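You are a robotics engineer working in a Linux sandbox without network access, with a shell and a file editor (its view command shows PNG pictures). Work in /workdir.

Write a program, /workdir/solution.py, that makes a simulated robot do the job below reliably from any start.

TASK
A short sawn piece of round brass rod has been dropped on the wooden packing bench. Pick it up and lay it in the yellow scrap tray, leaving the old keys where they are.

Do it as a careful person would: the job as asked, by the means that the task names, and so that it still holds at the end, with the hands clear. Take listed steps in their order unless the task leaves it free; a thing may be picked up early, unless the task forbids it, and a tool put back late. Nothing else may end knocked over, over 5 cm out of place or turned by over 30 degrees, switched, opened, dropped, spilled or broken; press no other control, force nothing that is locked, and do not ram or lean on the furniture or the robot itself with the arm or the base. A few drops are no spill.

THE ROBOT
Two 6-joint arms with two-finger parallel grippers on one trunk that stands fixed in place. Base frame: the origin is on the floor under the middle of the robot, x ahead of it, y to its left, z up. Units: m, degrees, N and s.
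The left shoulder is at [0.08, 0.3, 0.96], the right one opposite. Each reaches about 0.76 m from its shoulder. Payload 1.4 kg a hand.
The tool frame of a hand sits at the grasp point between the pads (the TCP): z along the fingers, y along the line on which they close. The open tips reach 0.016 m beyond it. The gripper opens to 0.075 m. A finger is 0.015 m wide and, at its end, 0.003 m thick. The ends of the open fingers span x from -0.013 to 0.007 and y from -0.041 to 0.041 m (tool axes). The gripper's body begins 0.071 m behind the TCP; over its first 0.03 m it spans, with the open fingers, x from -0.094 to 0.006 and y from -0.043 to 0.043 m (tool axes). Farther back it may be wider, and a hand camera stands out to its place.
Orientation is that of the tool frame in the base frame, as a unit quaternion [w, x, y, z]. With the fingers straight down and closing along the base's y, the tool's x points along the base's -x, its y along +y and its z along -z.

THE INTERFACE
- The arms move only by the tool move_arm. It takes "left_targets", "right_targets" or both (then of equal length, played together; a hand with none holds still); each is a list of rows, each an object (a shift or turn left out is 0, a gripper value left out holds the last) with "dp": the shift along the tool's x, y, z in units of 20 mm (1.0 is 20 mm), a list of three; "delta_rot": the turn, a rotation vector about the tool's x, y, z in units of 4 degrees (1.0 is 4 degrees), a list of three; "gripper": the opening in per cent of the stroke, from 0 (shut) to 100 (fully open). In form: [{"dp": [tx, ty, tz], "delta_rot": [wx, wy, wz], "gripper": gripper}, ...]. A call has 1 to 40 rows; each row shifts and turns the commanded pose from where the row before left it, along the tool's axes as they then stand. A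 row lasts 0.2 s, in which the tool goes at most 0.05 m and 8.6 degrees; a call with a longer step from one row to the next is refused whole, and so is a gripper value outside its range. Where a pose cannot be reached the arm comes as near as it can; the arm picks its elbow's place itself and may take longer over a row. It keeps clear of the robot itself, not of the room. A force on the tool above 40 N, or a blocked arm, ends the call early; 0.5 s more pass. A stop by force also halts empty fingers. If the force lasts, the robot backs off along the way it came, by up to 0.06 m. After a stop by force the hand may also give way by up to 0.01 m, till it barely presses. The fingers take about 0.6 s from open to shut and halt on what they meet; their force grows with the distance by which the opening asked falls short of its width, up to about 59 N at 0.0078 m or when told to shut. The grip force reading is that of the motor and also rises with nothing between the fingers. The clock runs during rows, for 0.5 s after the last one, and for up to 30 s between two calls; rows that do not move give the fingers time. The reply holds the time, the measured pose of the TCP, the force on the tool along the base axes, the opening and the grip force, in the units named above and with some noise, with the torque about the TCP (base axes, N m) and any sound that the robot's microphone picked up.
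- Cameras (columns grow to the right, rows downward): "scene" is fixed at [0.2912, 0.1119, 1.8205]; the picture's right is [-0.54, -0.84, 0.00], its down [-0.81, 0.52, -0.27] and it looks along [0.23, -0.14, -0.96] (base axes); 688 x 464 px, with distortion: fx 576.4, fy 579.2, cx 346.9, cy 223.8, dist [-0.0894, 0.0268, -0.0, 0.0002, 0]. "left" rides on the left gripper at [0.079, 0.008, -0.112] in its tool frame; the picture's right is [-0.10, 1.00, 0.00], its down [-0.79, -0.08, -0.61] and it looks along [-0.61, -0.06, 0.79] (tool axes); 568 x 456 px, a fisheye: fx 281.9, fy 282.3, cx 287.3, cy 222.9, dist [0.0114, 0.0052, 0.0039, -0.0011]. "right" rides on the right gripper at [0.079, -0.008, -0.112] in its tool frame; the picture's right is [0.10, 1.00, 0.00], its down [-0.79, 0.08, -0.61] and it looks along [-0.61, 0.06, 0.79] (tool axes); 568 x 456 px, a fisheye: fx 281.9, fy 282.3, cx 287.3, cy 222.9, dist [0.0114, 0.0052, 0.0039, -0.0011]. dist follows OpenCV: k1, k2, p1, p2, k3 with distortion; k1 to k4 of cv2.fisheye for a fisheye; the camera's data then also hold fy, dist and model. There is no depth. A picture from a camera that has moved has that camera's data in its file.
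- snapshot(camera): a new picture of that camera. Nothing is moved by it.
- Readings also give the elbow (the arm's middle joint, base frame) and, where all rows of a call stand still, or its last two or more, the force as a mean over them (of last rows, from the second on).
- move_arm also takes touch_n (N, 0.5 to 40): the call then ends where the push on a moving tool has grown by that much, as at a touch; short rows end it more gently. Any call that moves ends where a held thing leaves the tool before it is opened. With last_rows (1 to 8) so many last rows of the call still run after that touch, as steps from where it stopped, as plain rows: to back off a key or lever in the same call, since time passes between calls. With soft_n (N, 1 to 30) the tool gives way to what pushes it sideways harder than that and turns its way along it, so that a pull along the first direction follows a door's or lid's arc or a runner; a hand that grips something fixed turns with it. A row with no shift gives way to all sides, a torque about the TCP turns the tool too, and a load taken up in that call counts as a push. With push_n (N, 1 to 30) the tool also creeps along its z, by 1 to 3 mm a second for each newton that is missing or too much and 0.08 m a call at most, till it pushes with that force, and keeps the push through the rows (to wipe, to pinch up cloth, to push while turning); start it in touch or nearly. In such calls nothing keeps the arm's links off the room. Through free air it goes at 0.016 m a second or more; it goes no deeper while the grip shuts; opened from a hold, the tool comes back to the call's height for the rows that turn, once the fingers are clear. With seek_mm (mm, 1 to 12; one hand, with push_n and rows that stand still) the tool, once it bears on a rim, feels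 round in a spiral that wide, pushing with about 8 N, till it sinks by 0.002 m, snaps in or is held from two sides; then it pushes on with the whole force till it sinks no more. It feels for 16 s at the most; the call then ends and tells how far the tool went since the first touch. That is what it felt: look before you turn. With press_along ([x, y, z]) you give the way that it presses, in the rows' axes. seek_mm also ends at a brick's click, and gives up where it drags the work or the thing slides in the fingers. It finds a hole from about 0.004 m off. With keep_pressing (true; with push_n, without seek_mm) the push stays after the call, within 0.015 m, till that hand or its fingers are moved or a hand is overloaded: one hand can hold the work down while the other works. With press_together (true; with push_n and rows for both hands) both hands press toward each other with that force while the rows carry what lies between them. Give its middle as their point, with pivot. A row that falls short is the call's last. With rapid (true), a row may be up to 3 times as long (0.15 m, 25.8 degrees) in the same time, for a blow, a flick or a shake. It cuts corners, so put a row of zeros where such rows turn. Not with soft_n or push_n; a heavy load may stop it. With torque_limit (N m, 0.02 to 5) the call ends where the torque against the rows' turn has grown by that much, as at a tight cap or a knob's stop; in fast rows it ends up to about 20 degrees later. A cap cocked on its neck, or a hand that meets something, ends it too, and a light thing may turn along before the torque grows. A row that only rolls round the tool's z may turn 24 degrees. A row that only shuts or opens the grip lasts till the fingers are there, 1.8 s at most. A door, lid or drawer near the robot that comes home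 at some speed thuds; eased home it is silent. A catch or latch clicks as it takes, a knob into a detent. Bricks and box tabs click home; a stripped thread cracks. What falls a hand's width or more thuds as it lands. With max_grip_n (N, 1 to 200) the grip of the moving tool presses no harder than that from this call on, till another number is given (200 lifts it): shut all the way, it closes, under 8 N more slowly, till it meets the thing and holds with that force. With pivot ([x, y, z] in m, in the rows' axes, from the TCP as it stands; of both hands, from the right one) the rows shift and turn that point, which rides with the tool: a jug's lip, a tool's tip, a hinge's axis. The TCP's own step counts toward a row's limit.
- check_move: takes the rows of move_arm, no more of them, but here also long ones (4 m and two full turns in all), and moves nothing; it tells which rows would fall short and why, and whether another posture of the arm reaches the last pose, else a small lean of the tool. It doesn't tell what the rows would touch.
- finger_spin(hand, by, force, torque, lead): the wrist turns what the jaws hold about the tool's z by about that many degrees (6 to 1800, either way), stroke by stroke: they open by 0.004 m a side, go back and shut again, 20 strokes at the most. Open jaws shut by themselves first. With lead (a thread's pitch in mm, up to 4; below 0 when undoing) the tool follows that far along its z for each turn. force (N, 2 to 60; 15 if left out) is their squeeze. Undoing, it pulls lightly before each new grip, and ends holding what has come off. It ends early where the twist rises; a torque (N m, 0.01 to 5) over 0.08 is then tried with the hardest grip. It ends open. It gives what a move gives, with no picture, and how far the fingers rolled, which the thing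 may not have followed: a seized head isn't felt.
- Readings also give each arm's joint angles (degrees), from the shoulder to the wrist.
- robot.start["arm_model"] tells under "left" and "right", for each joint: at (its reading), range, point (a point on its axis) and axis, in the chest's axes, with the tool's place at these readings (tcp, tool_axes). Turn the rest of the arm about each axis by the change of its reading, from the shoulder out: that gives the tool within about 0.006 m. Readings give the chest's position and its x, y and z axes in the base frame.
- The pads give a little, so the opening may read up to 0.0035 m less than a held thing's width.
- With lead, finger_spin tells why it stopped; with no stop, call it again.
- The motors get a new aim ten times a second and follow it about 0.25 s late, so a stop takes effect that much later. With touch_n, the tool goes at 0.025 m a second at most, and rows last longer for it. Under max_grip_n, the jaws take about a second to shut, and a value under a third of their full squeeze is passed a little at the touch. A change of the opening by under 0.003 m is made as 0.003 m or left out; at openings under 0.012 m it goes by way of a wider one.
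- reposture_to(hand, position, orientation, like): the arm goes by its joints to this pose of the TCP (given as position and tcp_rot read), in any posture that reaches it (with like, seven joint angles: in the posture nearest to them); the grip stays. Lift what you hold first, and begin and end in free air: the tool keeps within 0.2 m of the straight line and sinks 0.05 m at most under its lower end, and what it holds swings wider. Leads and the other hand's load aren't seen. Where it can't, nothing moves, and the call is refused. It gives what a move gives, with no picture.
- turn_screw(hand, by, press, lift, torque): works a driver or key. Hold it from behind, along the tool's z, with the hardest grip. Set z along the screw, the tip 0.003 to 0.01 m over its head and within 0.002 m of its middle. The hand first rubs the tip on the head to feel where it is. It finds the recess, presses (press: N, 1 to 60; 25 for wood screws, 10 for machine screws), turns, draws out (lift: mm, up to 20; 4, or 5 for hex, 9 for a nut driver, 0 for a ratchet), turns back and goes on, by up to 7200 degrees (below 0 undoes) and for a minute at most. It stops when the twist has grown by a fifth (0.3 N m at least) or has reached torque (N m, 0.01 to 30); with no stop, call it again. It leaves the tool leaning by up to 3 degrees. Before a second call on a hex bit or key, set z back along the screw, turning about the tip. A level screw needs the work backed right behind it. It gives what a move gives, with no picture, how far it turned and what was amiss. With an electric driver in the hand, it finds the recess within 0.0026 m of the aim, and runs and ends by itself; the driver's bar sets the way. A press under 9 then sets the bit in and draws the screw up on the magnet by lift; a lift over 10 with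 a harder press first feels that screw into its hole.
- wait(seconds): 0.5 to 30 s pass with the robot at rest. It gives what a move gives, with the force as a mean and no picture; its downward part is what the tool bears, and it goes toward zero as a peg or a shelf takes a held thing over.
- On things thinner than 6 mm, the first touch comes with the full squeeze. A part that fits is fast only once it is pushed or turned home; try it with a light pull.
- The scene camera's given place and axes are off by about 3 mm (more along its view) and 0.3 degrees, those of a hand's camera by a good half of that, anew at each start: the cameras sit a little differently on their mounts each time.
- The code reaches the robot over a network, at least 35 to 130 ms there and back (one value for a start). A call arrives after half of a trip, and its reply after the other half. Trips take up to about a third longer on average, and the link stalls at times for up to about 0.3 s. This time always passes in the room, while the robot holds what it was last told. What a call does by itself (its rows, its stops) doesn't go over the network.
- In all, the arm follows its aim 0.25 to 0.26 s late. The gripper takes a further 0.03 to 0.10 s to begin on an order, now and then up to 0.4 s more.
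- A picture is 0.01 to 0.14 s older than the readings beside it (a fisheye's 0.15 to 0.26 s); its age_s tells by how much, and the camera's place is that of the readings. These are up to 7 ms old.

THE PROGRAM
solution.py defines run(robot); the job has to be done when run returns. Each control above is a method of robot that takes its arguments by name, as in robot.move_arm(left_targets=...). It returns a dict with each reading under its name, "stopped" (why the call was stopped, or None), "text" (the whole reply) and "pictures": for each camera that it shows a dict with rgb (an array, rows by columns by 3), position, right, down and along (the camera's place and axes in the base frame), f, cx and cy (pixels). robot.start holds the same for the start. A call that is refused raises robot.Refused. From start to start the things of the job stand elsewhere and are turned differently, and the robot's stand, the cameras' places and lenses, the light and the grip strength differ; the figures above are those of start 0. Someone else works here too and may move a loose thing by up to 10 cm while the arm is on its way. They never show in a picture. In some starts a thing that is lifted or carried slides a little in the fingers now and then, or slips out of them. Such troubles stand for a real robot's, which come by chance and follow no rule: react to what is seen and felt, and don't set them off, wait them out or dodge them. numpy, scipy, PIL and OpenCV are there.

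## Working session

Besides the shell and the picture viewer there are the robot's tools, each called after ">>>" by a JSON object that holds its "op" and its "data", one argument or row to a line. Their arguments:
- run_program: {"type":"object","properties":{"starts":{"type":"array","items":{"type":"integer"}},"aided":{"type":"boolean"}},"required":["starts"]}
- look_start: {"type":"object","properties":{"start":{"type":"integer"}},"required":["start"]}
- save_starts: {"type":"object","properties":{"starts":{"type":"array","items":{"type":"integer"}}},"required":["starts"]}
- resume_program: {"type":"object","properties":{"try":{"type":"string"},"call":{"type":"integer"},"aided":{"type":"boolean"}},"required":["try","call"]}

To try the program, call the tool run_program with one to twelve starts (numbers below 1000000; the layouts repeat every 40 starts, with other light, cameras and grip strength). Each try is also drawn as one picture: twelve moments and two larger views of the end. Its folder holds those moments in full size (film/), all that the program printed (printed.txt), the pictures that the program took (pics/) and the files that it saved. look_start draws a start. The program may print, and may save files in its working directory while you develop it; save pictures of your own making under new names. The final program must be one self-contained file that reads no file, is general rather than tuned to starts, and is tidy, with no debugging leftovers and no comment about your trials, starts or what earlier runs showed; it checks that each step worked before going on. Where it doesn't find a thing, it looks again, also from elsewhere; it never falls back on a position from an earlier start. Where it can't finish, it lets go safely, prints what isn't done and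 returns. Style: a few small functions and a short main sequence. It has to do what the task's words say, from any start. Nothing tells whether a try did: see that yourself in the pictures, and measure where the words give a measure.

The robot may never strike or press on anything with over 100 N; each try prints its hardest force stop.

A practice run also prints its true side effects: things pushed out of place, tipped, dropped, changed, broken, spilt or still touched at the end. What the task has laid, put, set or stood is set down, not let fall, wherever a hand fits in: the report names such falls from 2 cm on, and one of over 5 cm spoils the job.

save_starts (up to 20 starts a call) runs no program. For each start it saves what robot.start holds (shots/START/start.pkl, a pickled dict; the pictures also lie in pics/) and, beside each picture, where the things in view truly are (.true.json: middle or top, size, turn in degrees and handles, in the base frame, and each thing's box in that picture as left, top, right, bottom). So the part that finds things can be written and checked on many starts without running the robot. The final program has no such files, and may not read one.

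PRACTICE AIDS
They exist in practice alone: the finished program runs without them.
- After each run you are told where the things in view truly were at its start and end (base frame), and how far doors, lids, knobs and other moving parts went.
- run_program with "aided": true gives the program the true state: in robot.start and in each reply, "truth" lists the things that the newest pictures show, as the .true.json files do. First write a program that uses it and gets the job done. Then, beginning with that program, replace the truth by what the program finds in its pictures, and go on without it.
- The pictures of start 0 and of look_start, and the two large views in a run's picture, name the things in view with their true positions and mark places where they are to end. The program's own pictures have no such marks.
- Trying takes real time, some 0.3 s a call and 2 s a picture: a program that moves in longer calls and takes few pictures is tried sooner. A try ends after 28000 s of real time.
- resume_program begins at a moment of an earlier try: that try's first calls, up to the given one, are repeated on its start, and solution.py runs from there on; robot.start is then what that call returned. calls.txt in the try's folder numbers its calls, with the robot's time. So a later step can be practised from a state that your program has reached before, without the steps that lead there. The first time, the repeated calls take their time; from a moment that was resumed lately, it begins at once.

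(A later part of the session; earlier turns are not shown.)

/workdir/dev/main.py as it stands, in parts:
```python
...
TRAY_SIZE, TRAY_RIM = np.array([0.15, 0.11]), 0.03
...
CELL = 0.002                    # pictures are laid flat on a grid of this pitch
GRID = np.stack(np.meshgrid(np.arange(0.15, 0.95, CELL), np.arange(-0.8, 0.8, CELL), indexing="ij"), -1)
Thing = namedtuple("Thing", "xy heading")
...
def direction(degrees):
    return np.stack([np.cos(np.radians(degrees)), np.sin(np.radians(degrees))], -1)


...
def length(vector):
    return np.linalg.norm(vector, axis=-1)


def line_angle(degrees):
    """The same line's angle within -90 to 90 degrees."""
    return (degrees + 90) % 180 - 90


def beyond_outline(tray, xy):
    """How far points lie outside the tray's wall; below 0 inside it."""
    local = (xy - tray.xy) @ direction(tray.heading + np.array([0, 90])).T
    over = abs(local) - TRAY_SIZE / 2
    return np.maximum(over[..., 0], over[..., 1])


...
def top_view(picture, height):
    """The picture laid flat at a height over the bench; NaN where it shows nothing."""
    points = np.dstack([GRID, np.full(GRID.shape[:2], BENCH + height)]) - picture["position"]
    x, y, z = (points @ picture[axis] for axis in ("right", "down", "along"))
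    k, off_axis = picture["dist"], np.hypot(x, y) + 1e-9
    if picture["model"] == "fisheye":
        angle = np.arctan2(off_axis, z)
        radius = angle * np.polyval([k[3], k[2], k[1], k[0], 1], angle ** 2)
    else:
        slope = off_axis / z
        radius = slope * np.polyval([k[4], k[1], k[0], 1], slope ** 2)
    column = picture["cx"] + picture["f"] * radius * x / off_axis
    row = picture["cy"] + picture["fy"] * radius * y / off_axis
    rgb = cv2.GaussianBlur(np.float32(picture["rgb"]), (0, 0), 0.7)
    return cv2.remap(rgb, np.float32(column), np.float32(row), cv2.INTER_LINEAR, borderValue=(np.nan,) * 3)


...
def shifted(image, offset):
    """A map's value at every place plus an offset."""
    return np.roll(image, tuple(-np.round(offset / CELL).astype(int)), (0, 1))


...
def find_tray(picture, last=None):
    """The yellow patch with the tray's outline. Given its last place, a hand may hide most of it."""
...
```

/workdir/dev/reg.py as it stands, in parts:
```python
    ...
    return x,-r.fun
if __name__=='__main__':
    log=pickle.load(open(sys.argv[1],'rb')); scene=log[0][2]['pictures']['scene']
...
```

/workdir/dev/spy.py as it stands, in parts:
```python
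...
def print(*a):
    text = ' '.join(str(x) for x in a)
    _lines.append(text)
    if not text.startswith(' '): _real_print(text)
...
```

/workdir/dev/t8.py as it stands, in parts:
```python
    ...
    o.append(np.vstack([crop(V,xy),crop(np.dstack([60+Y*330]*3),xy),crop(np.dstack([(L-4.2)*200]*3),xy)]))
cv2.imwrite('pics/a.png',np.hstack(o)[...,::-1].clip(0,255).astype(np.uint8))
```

```bash
cd /workdir && for s in 39 27; do echo == $s; grep -v '^\.$' runs/010_start$s/printed.txt | cut -c1-190 | grep -v 'snap'; done
```

```text
== 39
  2.2 l park.move              [0.3214, 0.3026, 0.9804] e[1. 1. 0.] F[ 4. -1.  2.] w0.0751  ROD [0.665, 0.056, 0.886] y50.0 t0 TRAY [0.571, -0.096] y55.0
  4.4 r park.move              [0.3205, -0.2997, 0.9796] e[ 1. -0. -0.] F[5. 0. 2.] w0.0751  ROD [0.665, 0.056, 0.886] y50.0 t0
   survey Thing(xy=array([0.661, 0.055]), heading=50) Thing(xy=array([ 0.568, -0.098]), heading=54)
   grip left 8.4 [ 0.65    0.0516  0.8973  7.8215 45.     -8.    ] 0 0.07
 11.3 l approach.move          [0.6365, 0.0602, 0.9614] e[0. 3. 9.] F[ 2. -0.  3.] w0.0699  ROD [0.665, 0.056, 0.886] y50.0 t0
   sideways [-0.      0.0063  0.      0.      0.      0.    ] 0.1591395 [ 0.65    0.0516  0.9022  7.8215 45.     -8.    ]
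 14.5 l pick_up.move           [0.6391, 0.0626, 0.9544] e[-1.  1.  7.] F[-10.   4.  -2.] w0.0699  ROD [0.665, 0.056, 0.886] y50.0 t0
 15.7 l sink.move              [0.6472, 0.0582, 0.9321] e[-1. -0. 10.] F[-0. -0.  2.] w0.0699  ROD [0.665, 0.056, 0.886] y50.0 t0
 16.7 l sink.move              [0.6495, 0.0572, 0.9191] e[-0. -1.  9.] F[ 3. -1.  2.] w0.0699  ROD [0.665, 0.056, 0.886] y50.0 t0
 17.7 l sink.move              [0.6505, 0.0568, 0.906] e[ 1. -1.  9.] F[ 5. -3.  4.] w0.0699  ROD [0.665, 0.056, 0.886] y50.0 t0
 18.7 l sink.move              [0.6503, 0.0565, 0.9051] e[ 0. -1. 21.] F[ 6. -4.  5.] w0.0699  ROD [0.665, 0.056, 0.886] y50.0 t0
 22.7 l pick_up.shut           [0.6559, 0.0558, 0.8981] e[ 6. -2. 18.] F[-2.  1.  2.] w0.0000  ROD [0.679, 0.048, 0.886] y20.0 t0
Looking again: the rod is not in the left hand.
 27.6 l park.move              [0.322, 0.3004, 0.9791] e[ 2. -2. -1.] F[ 5. -1.  2.] w0.0000  ROD [0.679, 0.048, 0.886] y20.0 t0
   survey Thing(xy=array([0.6748, 0.0468]), heading=20) Thing(xy=array([ 0.568, -0.098]), heading=54)
   grip left 7.0 [  0.6464   0.0327   0.8987  17.6127  40.     -20.    ] 0.02 0.07
 34.7 l approach.move          [0.6266, 0.0429, 0.962] e[-4.  3.  1.] F[-10.   4.  -3.] w0.0699  ROD [0.679, 0.048, 0.886] y20.0 t0
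   sideways [ 0.0002 -0.0018  0.      0.      0.      0.    ] 0.16170792 [  0.6464   0.0327   0.9106  17.6127  40.     -20.    ]
 38.0 l pick_up.move           [0.6295, 0.0406, 0.9593] e[-2.  3.  4.] F[-12.   7.  -3.] w0.0699  ROD [0.679, 0.048, 0.886] y20.0 t0
 39.2 l sink.move              [0.6383, 0.0364, 0.938] e[-2.  2.  7.] F[ 4. -2.  2.] w0.0699  ROD [0.679, 0.048, 0.886] y20.0 t0
 40.4 l sink.move              [0.6422, 0.0344, 0.9201] e[-2.  2.  4.] F[-3.  2.  0.] w0.0699  ROD [0.679, 0.048, 0.886] y20.0 t0
 41.6 l sink.move              [0.6476, 0.0319, 0.9118] e[ 1.  1. 14.] F[10. -6.  7.] w0.0699  ROD [0.679, 0.048, 0.886] y20.0 t0
 42.6 l sink.move              [0.6473, 0.0316, 0.911] e[ 1.  1. 21.] F[ 2. -0.  6.] w0.0699  ROD [0.679, 0.048, 0.886] y20.0 t0
 45.0 l pick_up.shut           [0.6542, 0.0292, 0.8999] e[ 8. -2. 19.] F[-7.  3.  1.] w0.0111  ROD [0.686, 0.039, 0.886] y25.0 t2
 47.7 l rise.move              [0.6304, 0.0404, 0.9469] e[-3.  3. -5.] F[ 0. -0. -0.] w0.0111  ROD [0.661, 0.05, 0.931] y24.0 t6
   lay 6.176823298455174 [ 0.4868  0.0225  0.8968 37.0731 40.      0.    ] felt 0.0012471284005591832 rod [0.5028 0.0346] Thing(xy=array([ 0.568, -0.098]), heading=54)
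 50.2 l lay_down.move          [0.4871, 0.0228, 0.9487] e[ 0.  0. -1.] F[ 4. -3.  2.] w0.0111  ROD [0.513, 0.045, 0.931] y44.0 t24
   tray Thing(xy=array([ 0.568, -0.098]), heading=54) 0.6082097887992859
 53.6 l sink.move              [0.485, 0.0239, 0.9074] e[ -2.   1. -11.] F[ 8. -7.  1.] w0.0111  ROD [0.511, 0.047, 0.889] y43.0 t26
 54.6 l sink.move              [0.4855, 0.0235, 0.9046] e[-1.  1. -2.] F[ 5. -4.  2.] w0.0111  ROD [0.512, 0.047, 0.888] y43.0 t25
 55.6 l sink.move              [0.4856, 0.0238, 0.9041] e[-1.  1.  6.] F[ 5. -5.  4.] w0.0111  ROD [0.512, 0.047, 0.888] y43.0 t25
 56.6 l sink.move              [0.4865, 0.0243, 0.9037] e[-0.  2. 14.] F[ 5. -6.  6.] w0.0111  ROD [0.512, 0.047, 0.888] y43.0 t25
 57.6 l sink.move              [0.4872, 0.0253, 0.9031] e[ 0.  3. 21.] F[ 6. -7.  8.] w0.0111  ROD [0.513, 0.046, 0.888] y43.0 t25
 58.4 l sink.move              [0.4872, 0.0253, 0.9027] e[ 0.  3. 22.] F[-4.  1.  5.] w0.0111  ROD [0.513, 0.046, 0.888] y43.0 t25
   height 0.004696647241731355
 59.5 l lay_down.let_go        [0.488, 0.0243, 0.8995] e[ 1.  2. 18.] F[-2.  1.  4.] w0.0284  ROD [0.51, 0.049, 0.886] y42.0 t0
 62.2 l rise.move              [0.4857, 0.0231, 0.9543] e[-1.  1.  4.] F[-3.  3. -0.] w0.0281  ROD [0.51, 0.049, 0.886] y42.0 t0
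 66.0 l park.move              [0.3231, 0.3024, 0.9792] e[ 3.  0. -1.] F[ 4. -1.  2.] w0.0281  ROD [0.51, 0.049, 0.886] y42.0 t0
   survey Thing(xy=array([0.5064, 0.0491]), heading=40) Thing(xy=array([ 0.568, -0.098]), heading=54)
   grip right 0.0 [ 0.5012  0.0451  0.8974 38.0282 30.      0.    ] 0 0.07
 73.2 r approach.move          [0.5017, 0.0436, 0.9549] e[ 1. -1.  8.] F[4. 2. 3.] w0.0699  ROD [0.51, 0.049, 0.886] y42.0 t0
   sideways [-0.  0.  0.  0.  0.  0.] 0.15552424 [ 0.5012  0.0451  0.8974 38.0282 30.      0.    ]
 76.2 r pick_up.move           [0.5001, 0.0424, 0.9388] e[-1. -3. -4.] F[3. 1. 1.] w0.0699  ROD [0.51, 0.049, 0.886] y42.0 t0
 77.4 r sink.move              [0.5004, 0.0426, 0.9091] e[-1. -2. -8.] F[7. 6. 1.] w0.0699  ROD [0.51, 0.049, 0.886] y42.0 t0
 79.0 r sink.move              [0.5002, 0.0426, 0.9005] e[-1. -2. 13.] F[6. 3. 7.] w0.0699  ROD [0.51, 0.049, 0.886] y42.0 t0
 80.1 r sink.move              [0.5, 0.0429, 0.8997] e[-1. -2. 21.] F[3. 3. 8.] w0.0699  ROD [0.51, 0.049, 0.886] y42.0 t0
 82.8 r pick_up.shut           [0.5015, 0.048, 0.8992] e[ 0.  3. 21.] F[-5. -3.  4.] w0.0111  ROD [0.51, 0.051, 0.886] y38.0 t1
 85.4 r rise.move              [0.4984, 0.0437, 0.9574] e[-2. -1.  6.] F[-6. -4. -1.] w0.0111  ROD [0.506, 0.048, 0.944] y38.0 t2
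   lay 0.045925368887296245 [ 0.5633 -0.1026  0.8974 44.     30.      0.    ] felt 0.0018435935394489622 rod [ 0.5633 -0.1026] Thing(xy=array([ 0.568, -0.098]), heading=54)
 88.0 r lay_down.move          [0.5608, -0.1032, 0.946] e[-2. -1. -5.] F[8. 3. 2.] w0.0111  ROD [0.567, -0.097, 0.933] y44.0 t3
   tray Thing(xy=array([ 0.566, -0.096]), heading=54) 0.4899420917500145
 91.4 r sink.move              [0.5594, -0.1025, 0.9079] e[ -4.   0. -11.] F[ 3.  0. -0.] w0.0111  ROD [0.565, -0.098, 0.895] y44.0 t3
 92.4 r sink.move              [0.5632, -0.1016, 0.9035] e[-0.  1. -5.] F[8. 3. 3.] w0.0111  ROD [0.569, -0.096, 0.891] y44.0 t2
 93.2 r sink.move              [0.5668, -0.0997, 0.9023] e[4. 3. 0.] F[10.  4.  3.] w0.0111  ROD [0.573, -0.094, 0.89] y44.0 t1
 94.0 r sink.move              [0.5677, -0.0994, 0.9015] e[4. 3. 4.] F[7. 2. 5.] w0.0111  ROD [0.574, -0.093, 0.89] y44.0 t1
 94.8 r sink.move              [0.5676, -0.0992, 0.9013] e[4. 3. 8.] F[9. 3. 5.] w0.0111  ROD [0.574, -0.093, 0.889] y44.0 t1
 95.7 r sink.move              [0.5677, -0.0993, 0.9011] e[ 4.  3. 12.] F[9. 3. 6.] w0.0111  ROD [0.574, -0.093, 0.889] y44.0 t1
   height 0.0019000000000000128
 97.1 r lay_down.let_go        [0.568, -0.0986, 0.9018] e[ 5.  4. 13.] F[2. 2. 0.] w0.0281  ROD [0.574, -0.093, 0.889] y44.0 t0
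 99.5 r rise.move              [0.5616, -0.1016, 0.945] e[-2.  1. -6.] F[12.  4.  3.] w0.0281  ROD [0.574, -0.093, 0.889] y44.0 t0
103.1 r park.move              [0.3199, -0.2984, 0.9793] e[-0.  1. -1.] F[1. 1. 2.] w0.0281  ROD [0.574, -0.093, 0.889] y44.0 t0
   survey Thing(xy=array([ 0.5642, -0.0903]), heading=40) Thing(xy=array([ 0.568, -0.098]), heading=54)
The rod lies in the yellow tray.

== 27
  2.2 l park.move              [0.3203, 0.3013, 0.979] e[ 0.  0. -1.] F[ 5. -2.  3.] w0.0750  ROD [0.669, -0.015, 0.886] y-136.0 t0 TRAY [0.546, -0.133] y92.0
  4.4 r park.move              [0.321, -0.3026, 0.9797] e[ 1. -1. -0.] F[5. 1. 1.] w0.0750  ROD [0.669, -0.015, 0.886] y-136.0 t0
   survey Thing(xy=array([ 0.67 , -0.012]), heading=45) Thing(xy=array([ 0.548, -0.132]), heading=93)
   draw left 1.698292120391264 [  0.6868  -0.0172   0.9021  72.9114   0.     -51.    ] [-0.1068  0.0546  0.      0.      0.      0.    ] (np.float64(0.4995745613746586), np.True_)
 12.6 l approach.move          [0.6818, -0.0136, 0.9539] e[-2.  2.  2.] F[-5.  2. -0.] w0.0000  ROD [0.669, 0.051, 0.886] y-136.0 t0
   sideways [-0.0124  0.0244  0.      0.      0.      0.    ] 0.15984347 [  0.6868  -0.0172   0.9021  72.9114   0.     -51.    ]
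 16.3 l sink.move              [0.6731, 0.0052, 0.9135] e[-1. -2. -9.] F[10. -4.  1.] w0.0000  ROD [0.669, 0.051, 0.886] y-136.0 t0
 17.9 l sink.move              [0.6782, 0.0023, 0.9114] e[ 4. -5. 20.] F[ 4. -3.  3.] w0.0000  ROD [0.669, 0.051, 0.886] y-136.0 t0
 18.7 l sink.move              [0.6784, 0.0026, 0.9111] e[ 4. -5. 22.] F[ 2. -1.  4.] w0.0000  ROD [0.669, 0.051, 0.886] y-136.0 t0
 22.2 l draw_nearer.move       [0.5789, 0.0539, 0.9098] e[11. -8. 20.] F[ 5. -2.  1.] w0.0000  ROD [0.587, 0.095, 0.886] y-136.0 t0
 27.2 l park.move              [0.3199, 0.2999, 0.9782] e[-0. -1. -2.] F[ 6. -2.  2.] w0.0000  ROD [0.581, 0.098, 0.886] y-137.0 t0
   survey Thing(xy=array([0.5827, 0.1002]), heading=45) Thing(xy=array([ 0.548, -0.132]), heading=93)
   grip left 0.6 [ 0.576   0.0954  0.8977 29.0801 35.     -4.    ] 0 0.07
 34.2 l approach.move          [0.5716, 0.0976, 0.9549] e[-4.  2.  5.] F[-8.  5. -1.] w0.0701  ROD [0.581, 0.098, 0.886] y-137.0 t0
   sideways [ 0.0042 -0.0097  0.      0.      0.      0.    ] 0.14607514 [ 0.576   0.0954  0.9001 29.0801 35.     -4.    ]
 37.3 l pick_up.move           [0.571, 0.0906, 0.9473] e[-3.  3.  2.] F[-9.  5. -3.] w0.0701  ROD [0.581, 0.098, 0.886] y-137.0 t0
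 38.5 l sink.move              [0.5774, 0.0867, 0.9214] e[-3.  1.  1.] F[2. 0. 1.] w0.0701  ROD [0.581, 0.098, 0.886] y-137.0 t0
 39.7 l sink.move              [0.5776, 0.0872, 0.9062] e[-3.  2.  7.] F[ 9. -6.  7.] w0.0701  ROD [0.581, 0.098, 0.886] y-137.0 t0
 40.9 l sink.move              [0.5776, 0.0886, 0.9052] e[-3.  3. 21.] F[ 7. -6.  8.] w0.0703  ROD [0.581, 0.098, 0.886] y-137.0 t0
 43.5 l pick_up.shut           [0.5813, 0.0877, 0.9052] e[ 1.  2. 23.] F[ 1. -3.  6.] w0.0112  ROD [0.585, 0.097, 0.887] y-149.0 t2
 46.2 l rise.move              [0.5661, 0.0903, 0.9584] e[-4.  0.  1.] F[ 7. -5.  3.] w0.0112  ROD [0.568, 0.101, 0.938] y-149.0 t2
   lay 2.730636542253712 [  0.5518  -0.1201   0.8991 -97.      35.      30.    ] felt 0.007527309245042635 rod [ 0.5518 -0.1201] Thing(xy=array([ 0.548, -0.132]), heading=93)
 51.5 l lay_down.move          [0.546, -0.1106, 0.9591] e[-1.  6.  0.] F[ 4. -3.  1.] w0.0112  ROD [0.551, -0.1, 0.928] y86.0 t25
   tray Thing(xy=array([ 0.546, -0.134]), heading=93) 0.22987260227094955
 54.9 l sink.move              [0.5523, -0.1165, 0.923] e[ 1.  4. -4.] F[ 2. -1.  2.] w0.0112  ROD [0.557, -0.106, 0.892] y86.0 t25
 56.1 l sink.move              [0.5572, -0.1216, 0.9227] e[ 5. -2. 14.] F[ 4. -2.  3.] w0.0112  ROD [0.564, -0.111, 0.892] y86.0 t27
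 57.0 l sink.move              [0.5599, -0.1236, 0.923] e[ 8. -4. 22.] F[ 7. -5.  3.] w0.0112  ROD [0.567, -0.114, 0.892] y86.0 t28
   height 0.016395064722052766
 58.0 l lay_down.let_go        [0.5647, -0.1254, 0.9273] e[13. -5. 27.] F[ 5. -4.  4.] w0.0279  ROD [0.571, -0.115, 0.889] y86.0 t0 TRAY [0.545, -0.134] y92.0
 60.4 l rise.move              [0.5472, -0.1122, 0.9589] e[-0.  4.  0.] F[ 4. -2.  2.] w0.0281  ROD [0.568, -0.113, 0.889] y86.0 t0 TRAY [0.541, -0.132] y92.0
 66.0 l park.move              [0.3204, 0.3019, 0.9781] e[ 0.  1. -2.] F[5. 0. 2.] w0.0281  ROD [0.568, -0.113, 0.889] y86.0 t0
   survey Thing(xy=array([ 0.5443, -0.196 ]), heading=5) Thing(xy=array([ 0.544, -0.132]), heading=93)
The rod lies in the yellow tray.
```

```bash
cd /workdir && cat dev/t9.py; cat dev/t6.py; ls runs/010_start39 runs/010_start39/film | head -40
```

```text
import pickle,sys,glob
from main import *
for f in sorted(glob.glob('runs/009*/log.pkl')):
  for k,(t,cn,r,s) in enumerate(pickle.load(open(f,'rb'))):
    th=[x for x in r['truth'] if x['name']=='plug follower']
    if t=='survey' and th and th[0]['centre'][2]>.888:
        p=r['pictures'][cn]; tray=find_tray(p); b=find_in_tray(p,tray)
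        print(f,k,b,th[0]['centre'],th[0]['yaw'],find_bar.score,b and lies_in_tray(Scene(b,tray,0))); break
import pickle,json,time,sys
from main import *
np.set_printoptions(precision=3,suppress=True,linewidth=200)
H=[type('H',(),dict(shoulder=np.array([.06,s]),name=n)) for s,n in((.3,'L'),(-.3,'R'))]
for i in range(40):
    d=pickle.load(open(f'shots/{i}/start.pkl','rb')); p=d['pictures']['scene']
    t=json.load(open(f'shots/{i}/pics/000_scene.true.json'))['things']
    r=[x for x in t if x['name']=='plug follower'][0]; y=[x for x in t if x['name']=='brass scrap tray' and 'centre' in x][0]
    t0=time.time(); tray=find_tray(p); rod=find_on_bench(p,tray); x=find_in_tray(p,tray); fs=find_bar.score; t1=time.time()
    e='rod None' if rod is None else 'rod %3.0f %3.0f %2.0f'%(*(rod.xy-r['centre'][:2])*1e3,line_angle(rod.heading-r['yaw']))
    e+=' tray %3.0f %3.0f %2.0f %.2f'%(*(tray.xy-y['centre'][:2])*1e3,line_angle(tray.heading-y['yaw']),fs)
    rod=rod or Thing(np.array(r['centre'][:2]),r['yaw']); out=''
    for k in range(4):
        sc=Scene(rod,tray,bare_room(p)); g=choose_grip(H,sc)
        if g is None:
            (c,q,pull),h=min(((plan_drawing(h,sc),h) for h in H),key=lambda x:x[0][0]); tip=q[:3]+.016*orientation(q)[:,2]
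            out+=' | DRAW %s %.1f a%d b%d d%.3f tip %s'%(h.name,c,q[4],q[5],stretch(h.shoulder,q)[0],np.round((tip[:2]-rod.xy)@direction(bearing(rod.xy-h.shoulder)+np.array([0,90])).T*1e3)); rod=Thing(rod.xy+.7*pull[:2],rod.heading); continue
        c,q=plan_laying(g.hand,g.pose[4],g.offset,all_goals(H,sc),tray)
        xy=q[:2]+g.offset*direction(q[3]); ins=beyond_outline(tray,xy)<0
        out+=' | %s %.1f a%d b%d g%d s%d w%d d%.3f > %s %.1f b%d'%(g.hand.name,g.cost,g.pose[4],g.pose[5],line_angle(g.pose[3]-rod.heading),g.offset*1e3,g.opening*1e3,stretch(g.hand.shoulder,g.pose)[0],'T' if ins else np.round(xy,2),c,q[5])
        if ins:
            out+=' turn%d gap%d'%(line_angle(q[3]-tray.heading),-1e3*max(beyond_outline(tray,xy+s*.04*direction(q[3])) for s in(1,-1))); break
        rod=Thing(xy,q[3])
    print(i,e,out,'%.1f %.1f'%(t1-t0,time.time()-t1))
runs/010_start39:
calls.txt
film
film.png
log.pkl
pics
printed.txt
solution.py

runs/010_start39/film:
00_0s.png
01_11s.png
02_17s.png
03_28s.png
04_35s.png
05_48s.png
06_62s.png
07_73s.png
08_79s.png
09_88s.png
10_100s.png
11_103s.png
```

```bash
cd /workdir && cat > dev/t10.py <<'EOF'
import pickle,sys,glob,json
from main import *
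def samples():
    out=[]
    for f in sorted(glob.glob('runs/*/log.pkl')):
        try: L=pickle.load(open(f,'rb'))
        except Exception: continue
        for k,e in enumerate(L):
            if len(e)!=4: continue
            t,cn,r,s=e
            th=[x for x in r.get('truth') or [] if x['name']=='plug follower']
            if t=='survey' and cn=='scene' and th and .888<th[0]['centre'][2]<.9:
                out.append((f[5:-8],r['pictures'][cn],th[0])); break
    return out
if __name__=='__main__':
    tiles=[]
    for n,p,th in samples():
        tray=find_tray(p)
        d=np.array([*tray.xy,.9])-p['position']; x,y,z=(d@p[a] for a in('right','down','along'))
        u,v=int(p['cx']+p['f']*x/z),int(p['cy']+p['fy']*y/z)
        c=np.pad(p['rgb'],((70,70),(70,70),(0,0)))[v+10:v+130,u+10:u+130]
        c=cv2.resize(c,None,fx=3,fy=3,interpolation=cv2.INTER_CUBIC); cv2.putText(c,n,(3,14),0,.5,(255,0,0)); tiles.append(c)
    while len(tiles)%4: tiles.append(0*tiles[0])
    cv2.imwrite('pics/a.png',np.vstack([np.hstack(tiles[i:i+4]) for i in range(0,len(tiles),4)])[...,::-1])
EOF
python3 dev/t10.py
```

```text
(no output)
```

View /workdir/pics/a.png

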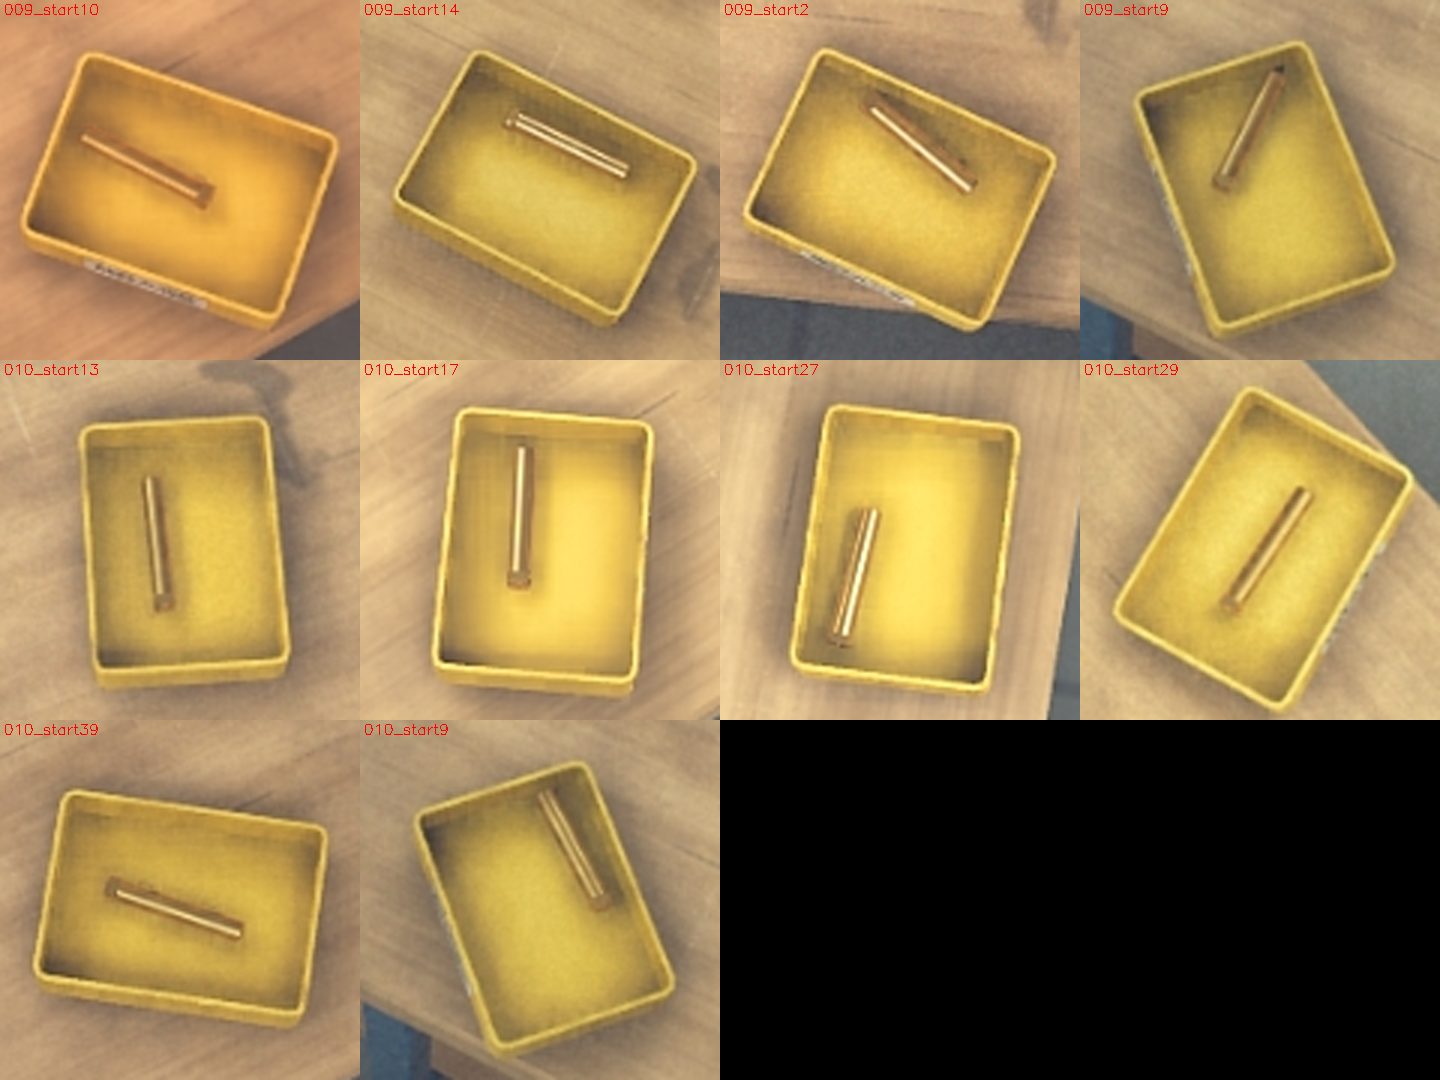

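```bash
cd /workdir && cat > dev/t11.py <<'EOF'
import pickle,sys,glob,json
from main import *
from t10 import samples
pos=[(n,p,th,find_tray(p)) for n,p,th in samples()]
neg=[]
for i in range(40):
    p=pickle.load(open(f'shots/{i}/start.pkl','rb'))['pictures']['scene']; neg.append((i,p,None,find_tray(p)))
pickle.dump((pos,neg),open('dev/intray.pkl','wb'))
EOF
python3 dev/t11.py
cat > dev/t12.py <<'EOF'
import pickle,sys
import main
from main import *
pos,neg=pickle.load(open('dev/intray.pkl','rb'))
G0=main.GRID
def logs(p): return np.log(np.nan_to_num(top_view(p,TRAY_RIM))+8)
def cue_rg(p):
    l=logs(p); x=l[...,0]-l[...,1]; return cv2.morphologyEx(x,cv2.MORPH_TOPHAT,np.ones((11,11)))
def cue_bh(p):
    l=logs(p); return cv2.morphologyEx(l[...,1],cv2.MORPH_BLACKHAT,np.ones((7,7)))
def cue_hp(p):
    l=logs(p); return cv2.GaussianBlur(abs(l-cv2.GaussianBlur(l,(0,0),1.5)).max(-1),(0,0),1)*2
def cue_mix(p):
    l=logs(p); x=2*l[...,0]-3*l[...,1]+l[...,2]; return cv2.morphologyEx(x,cv2.MORPH_TOPHAT,np.ones((11,11)))/2
def cue_mix2(p):
    l=logs(p); x=3*l[...,0]-4*l[...,1]+l[...,2]; return cv2.morphologyEx(x,cv2.MORPH_TOPHAT,np.ones((11,11)))/3
def fb(contrast,allowed,span):
    levelled = np.clip(np.nan_to_num(contrast), -0.02, 0.15)
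    without_glints = cv2.morphologyEx(levelled, cv2.MORPH_CLOSE, np.ones((3, 3)))
    smooth = cv2.GaussianBlur(without_glints, (0, 0), 1)
    best,bs=None,-1
    for heading in range(0,180,5):
        along, aside = direction(heading), 0.013 * direction(heading + 90)
        ridge = smooth - np.maximum(shifted(smooth, aside), shifted(smooth, -aside))
        piece = sum(shifted(ridge, step * along) for step in (-0.003, 0, 0.003)) / 3
        pieces = [shifted(piece, step * span * along) for step in np.linspace(-0.41, 0.41, 5)]
        score = np.min(pieces, 0) * allowed
        if score.max()>bs: bs=score.max(); best=Thing(main.GRID.reshape(-1,2)[score.argmax()],heading)
    return best,bs
for cue in (cue_rg,cue_bh,cue_hp,cue_mix,cue_mix2):
  for masked in (0,1):
    res=[]
    for n,p,th,tray in pos+neg:
        i,j=np.round((tray.xy-G0[0,0])/CELL).astype(int); main.GRID=G0[i-70:i+70,j-70:j+70]
        outside=beyond_outline(tray,main.GRID)
        b,s=fb(cue(p)*((outside<-.007) if masked else 1),outside<-.01,.065)
        res.append((s,th and abs(line_angle(b.heading-th['yaw']))<12 and length(b.xy-th['centre'][:2])<.025))
    print(cue.__name__,masked,' '.join('%.3f%s'%(s,'' if ok else '!') for s,ok in res[:len(pos)]),'| neg',np.round(sorted([s for s,_ in res[len(pos):]])[-3:],3))
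EOF
python3 dev/t12.py
```

```text
cue_rg 0 0.052 0.064 0.039 0.066 0.041 0.067 0.037! 0.059 0.049 0.031! | neg [0.054 0.055 0.071]
cue_rg 1 0.052 0.064 0.039 0.066 0.041 0.067 0.038! 0.059 0.049 0.029! | neg [0.052 0.057 0.084]
cue_bh 0 0.113 0.062 0.049! 0.091 0.117 0.103 0.040! 0.136 0.098! 0.105! | neg [0.118 0.121 0.134]
cue_bh 1 0.113 0.103! 0.079! 0.091 0.117 0.115! 0.078! 0.136 0.110! 0.119! | neg [0.125 0.129 0.134]
cue_hp 0 0.111 0.072 0.050 0.101 0.108 0.106 0.076 0.100 0.113 0.053 | neg [0.072 0.077 0.08 ]
cue_hp 1 0.111 0.072 0.050 0.101 0.108 0.106 0.076! 0.100 0.113 0.053 | neg [0.081 0.085 0.089]
cue_mix 0 0.090 0.041! 0.083 0.092 0.103 0.100 0.066 0.128 0.123 0.053! | neg [0.067 0.069 0.074]
cue_mix 1 0.090 0.047! 0.083 0.092 0.103 0.100 0.066 0.128 0.123 0.050 | neg [0.068 0.069 0.07 ]
cue_mix2 0 0.075 0.032! 0.071 0.084 0.080 0.088 0.057 0.110 0.097 0.047! | neg [0.063 0.063 0.065]
cue_mix2 1 0.075 0.032! 0.071 0.084 0.080 0.088 0.058! 0.110 0.097 0.041! | neg [0.062 0.065 0.069]
```

```bash
cd /workdir && cat > dev/t13.py <<'EOF'
import pickle,sys
import main
from main import *
pos,neg=pickle.load(open('dev/intray.pkl','rb'))
G0=main.GRID
rows=[]
for n,p,th,tray in [pos[i] for i in (0,1,2,6,9)]+[neg[i] for i in (0,3,7,21)]:
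    i,j=np.round((tray.xy-G0[0,0])/CELL).astype(int); main.GRID=G0[i-50:i+50,j-50:j+50]
    outside=beyond_outline(tray,main.GRID)
    v=np.nan_to_num(top_view(p,TRAY_RIM)); l=np.log(v+8)
    t=[v.copy()]
    t[0][abs(outside+.01)<.001]=(255,0,0)
    for x in (l[...,0]-l[...,1], l[...,1]-l[...,2], (v[...,0]-v[...,1])/(v[...,0]-v[...,2]+5)*.5, abs(l-cv2.GaussianBlur(l,(0,0),1.5)).max(-1)*2):
        x=x-np.median(x[outside<-.01]); t.append(np.repeat(np.clip(128+x*900,0,255)[...,None],3,-1))
    rows.append(np.vstack(t))
cv2.imwrite('pics/a.png',cv2.resize(np.uint8(np.hstack(rows)),None,fx=1.9,fy=1.9,interpolation=cv2.INTER_CUBIC)[...,::-1])
EOF
python3 dev/t13.py
```

```text
(no output)
```

View /workdir/pics/a.png

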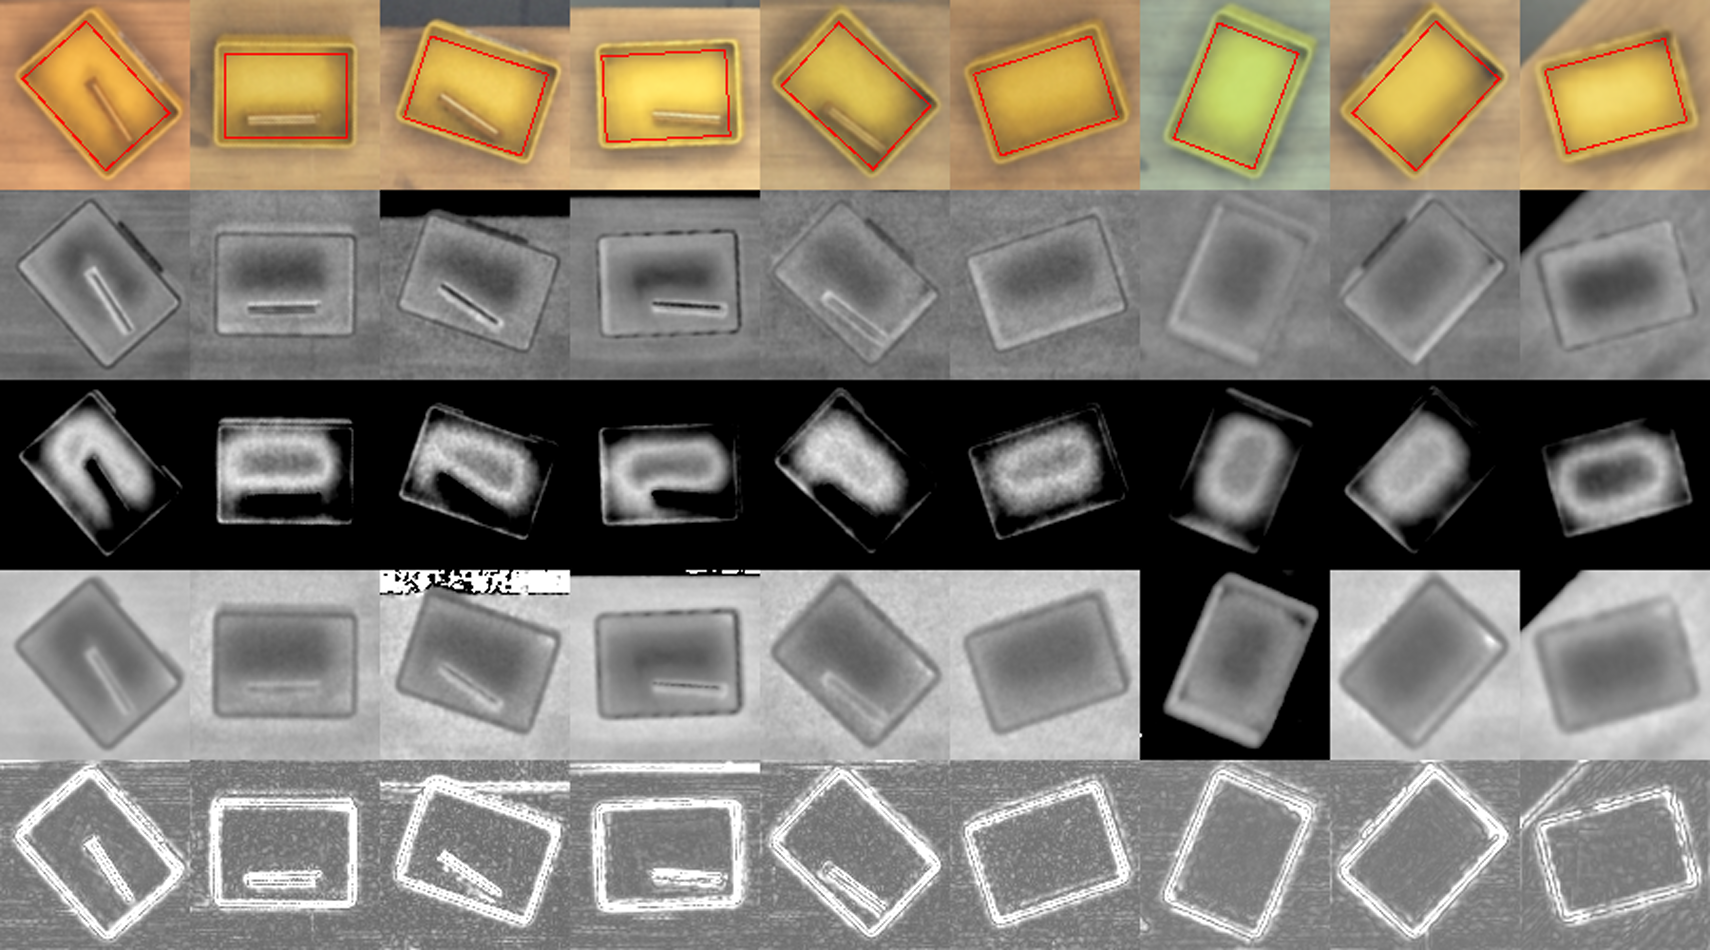

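```bash
cd /workdir && cat > dev/t12.py <<'EOF'
import pickle,sys
import main
from main import *
pos,neg=pickle.load(open('dev/intray.pkl','rb'))
G0=main.GRID
def logs(p): return np.log(np.nan_to_num(top_view(p,TRAY_RIM))+8)
def cue_hp(p):
    l=logs(p); return abs(l-cv2.GaussianBlur(l,(0,0),1.5)).max(-1)*2
def cue_hp1(p):
    l=logs(p); return abs(l-cv2.GaussianBlur(l,(0,0),1.)).mean(-1)*5
def cue_hpc(p):
    l=logs(p); x=l[...,2]-l[...,1]; return abs(x-cv2.GaussianBlur(x,(0,0),2.))*4
def cue_th(p):
    l=logs(p); x=l[...,2]; return cv2.morphologyEx(x,cv2.MORPH_TOPHAT,np.ones((5,5)))
def cue_thc(p):
    l=logs(p); x=l[...,2]-l[...,1]*.5; return cv2.morphologyEx(x,cv2.MORPH_TOPHAT,np.ones((5,5)))*1.5
def fb(contrast,allowed,span):
    levelled = np.clip(np.nan_to_num(contrast), -0.02, 0.15)
    without_glints = cv2.morphologyEx(levelled, cv2.MORPH_CLOSE, np.ones((3, 3)))
    smooth = cv2.GaussianBlur(without_glints, (0, 0), 1)
    best,bs=None,-1
    for heading in range(0,180,5):
        along, aside = direction(heading), 0.013 * direction(heading + 90)
        ridge = smooth - np.maximum(shifted(smooth, aside), shifted(smooth, -aside))
        piece = sum(shifted(ridge, step * along) for step in (-0.003, 0, 0.003)) / 3
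        pieces = [shifted(piece, step * span * along) for step in np.linspace(-0.41, 0.41, 5)]
        score = np.min(pieces, 0) * allowed
        if score.max()>bs: bs=score.max(); best=Thing(main.GRID.reshape(-1,2)[score.argmax()],heading)
    return best,bs
for cue in (cue_hp,cue_hp1,cue_hpc,cue_th,cue_thc):
  for m in (.012,.014,.016):
    res=[]
    for n,p,th,tray in pos+neg:
        i,j=np.round((tray.xy-G0[0,0])/CELL).astype(int); main.GRID=G0[i-70:i+70,j-70:j+70]
        outside=beyond_outline(tray,main.GRID)
        b,s=fb(cue(p)*(outside<-m),outside<-m,.06)
        res.append((s,th and abs(line_angle(b.heading-th['yaw']))<12 and length(b.xy-th['centre'][:2])<.025))
    print(cue.__name__,m,' '.join('%.3f%s'%(s,'' if ok else '!') for s,ok in res[:len(pos)]),'| neg',np.round(sorted([s for s,_ in res[len(pos):]])[-3:],3))
EOF
python3 dev/t12.py
```

```text
cue_hp 0.012 0.110 0.075 0.085 0.101 0.102 0.099 0.077 0.099 0.108 0.092 | neg [0.027 0.028 0.029]
cue_hp 0.014 0.110 0.081 0.087 0.101 0.102 0.099 0.077 0.099 0.108 0.095 | neg [0.017 0.022 0.026]
cue_hp 0.016 0.110 0.081 0.090 0.101 0.102 0.099 0.077 0.099 0.108 0.099 | neg [0.014 0.015 0.022]
cue_hp1 0.012 0.103 0.063 0.063 0.095 0.089 0.102 0.062 0.100 0.100 0.087 | neg [0.029 0.032 0.039]
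cue_hp1 0.014 0.103 0.069 0.066 0.096 0.089 0.102 0.062 0.100 0.100 0.090 | neg [0.024 0.026 0.038]
cue_hp1 0.016 0.103 0.073 0.078 0.096 0.089 0.102 0.068 0.100 0.100 0.095 | neg [0.019 0.021 0.03 ]
cue_hpc 0.012 0.062 0.040 0.041 0.057 0.066 0.028! 0.060 0.034 0.069 0.029! | neg [0.049 0.057 0.061]
cue_hpc 0.014 0.062 0.040 0.043 0.057 0.066 0.033 0.061 0.034 0.069 0.020! | neg [0.04  0.043 0.044]
cue_hpc 0.016 0.062 0.040 0.047 0.058 0.066 0.030 0.061 0.034 0.069 0.029 | neg [0.034 0.044 0.048]
cue_th 0.012 0.100 0.116 0.107 0.088 0.095 0.111 0.106 0.108 0.102 0.116 | neg [0.013 0.013 0.017]
cue_th 0.014 0.100 0.117 0.110 0.086 0.095 0.111 0.106 0.108 0.102 0.117 | neg [0.01  0.011 0.019]
cue_th 0.016 0.100 0.118 0.113 0.086 0.095 0.111 0.106 0.108 0.102 0.119 | neg [0.012 0.012 0.021]
cue_thc 0.012 0.106 0.093 0.097 0.093 0.099 0.125 0.091 0.114 0.105 0.088 | neg [0.026 0.027 0.032]
cue_thc 0.014 0.106 0.093 0.105 0.093 0.099 0.125 0.092 0.114 0.105 0.094 | neg [0.024 0.025 0.026]
cue_thc 0.016 0.106 0.093 0.105 0.093 0.099 0.125 0.092 0.114 0.105 0.105 | neg [0.022 0.023 0.024]
```

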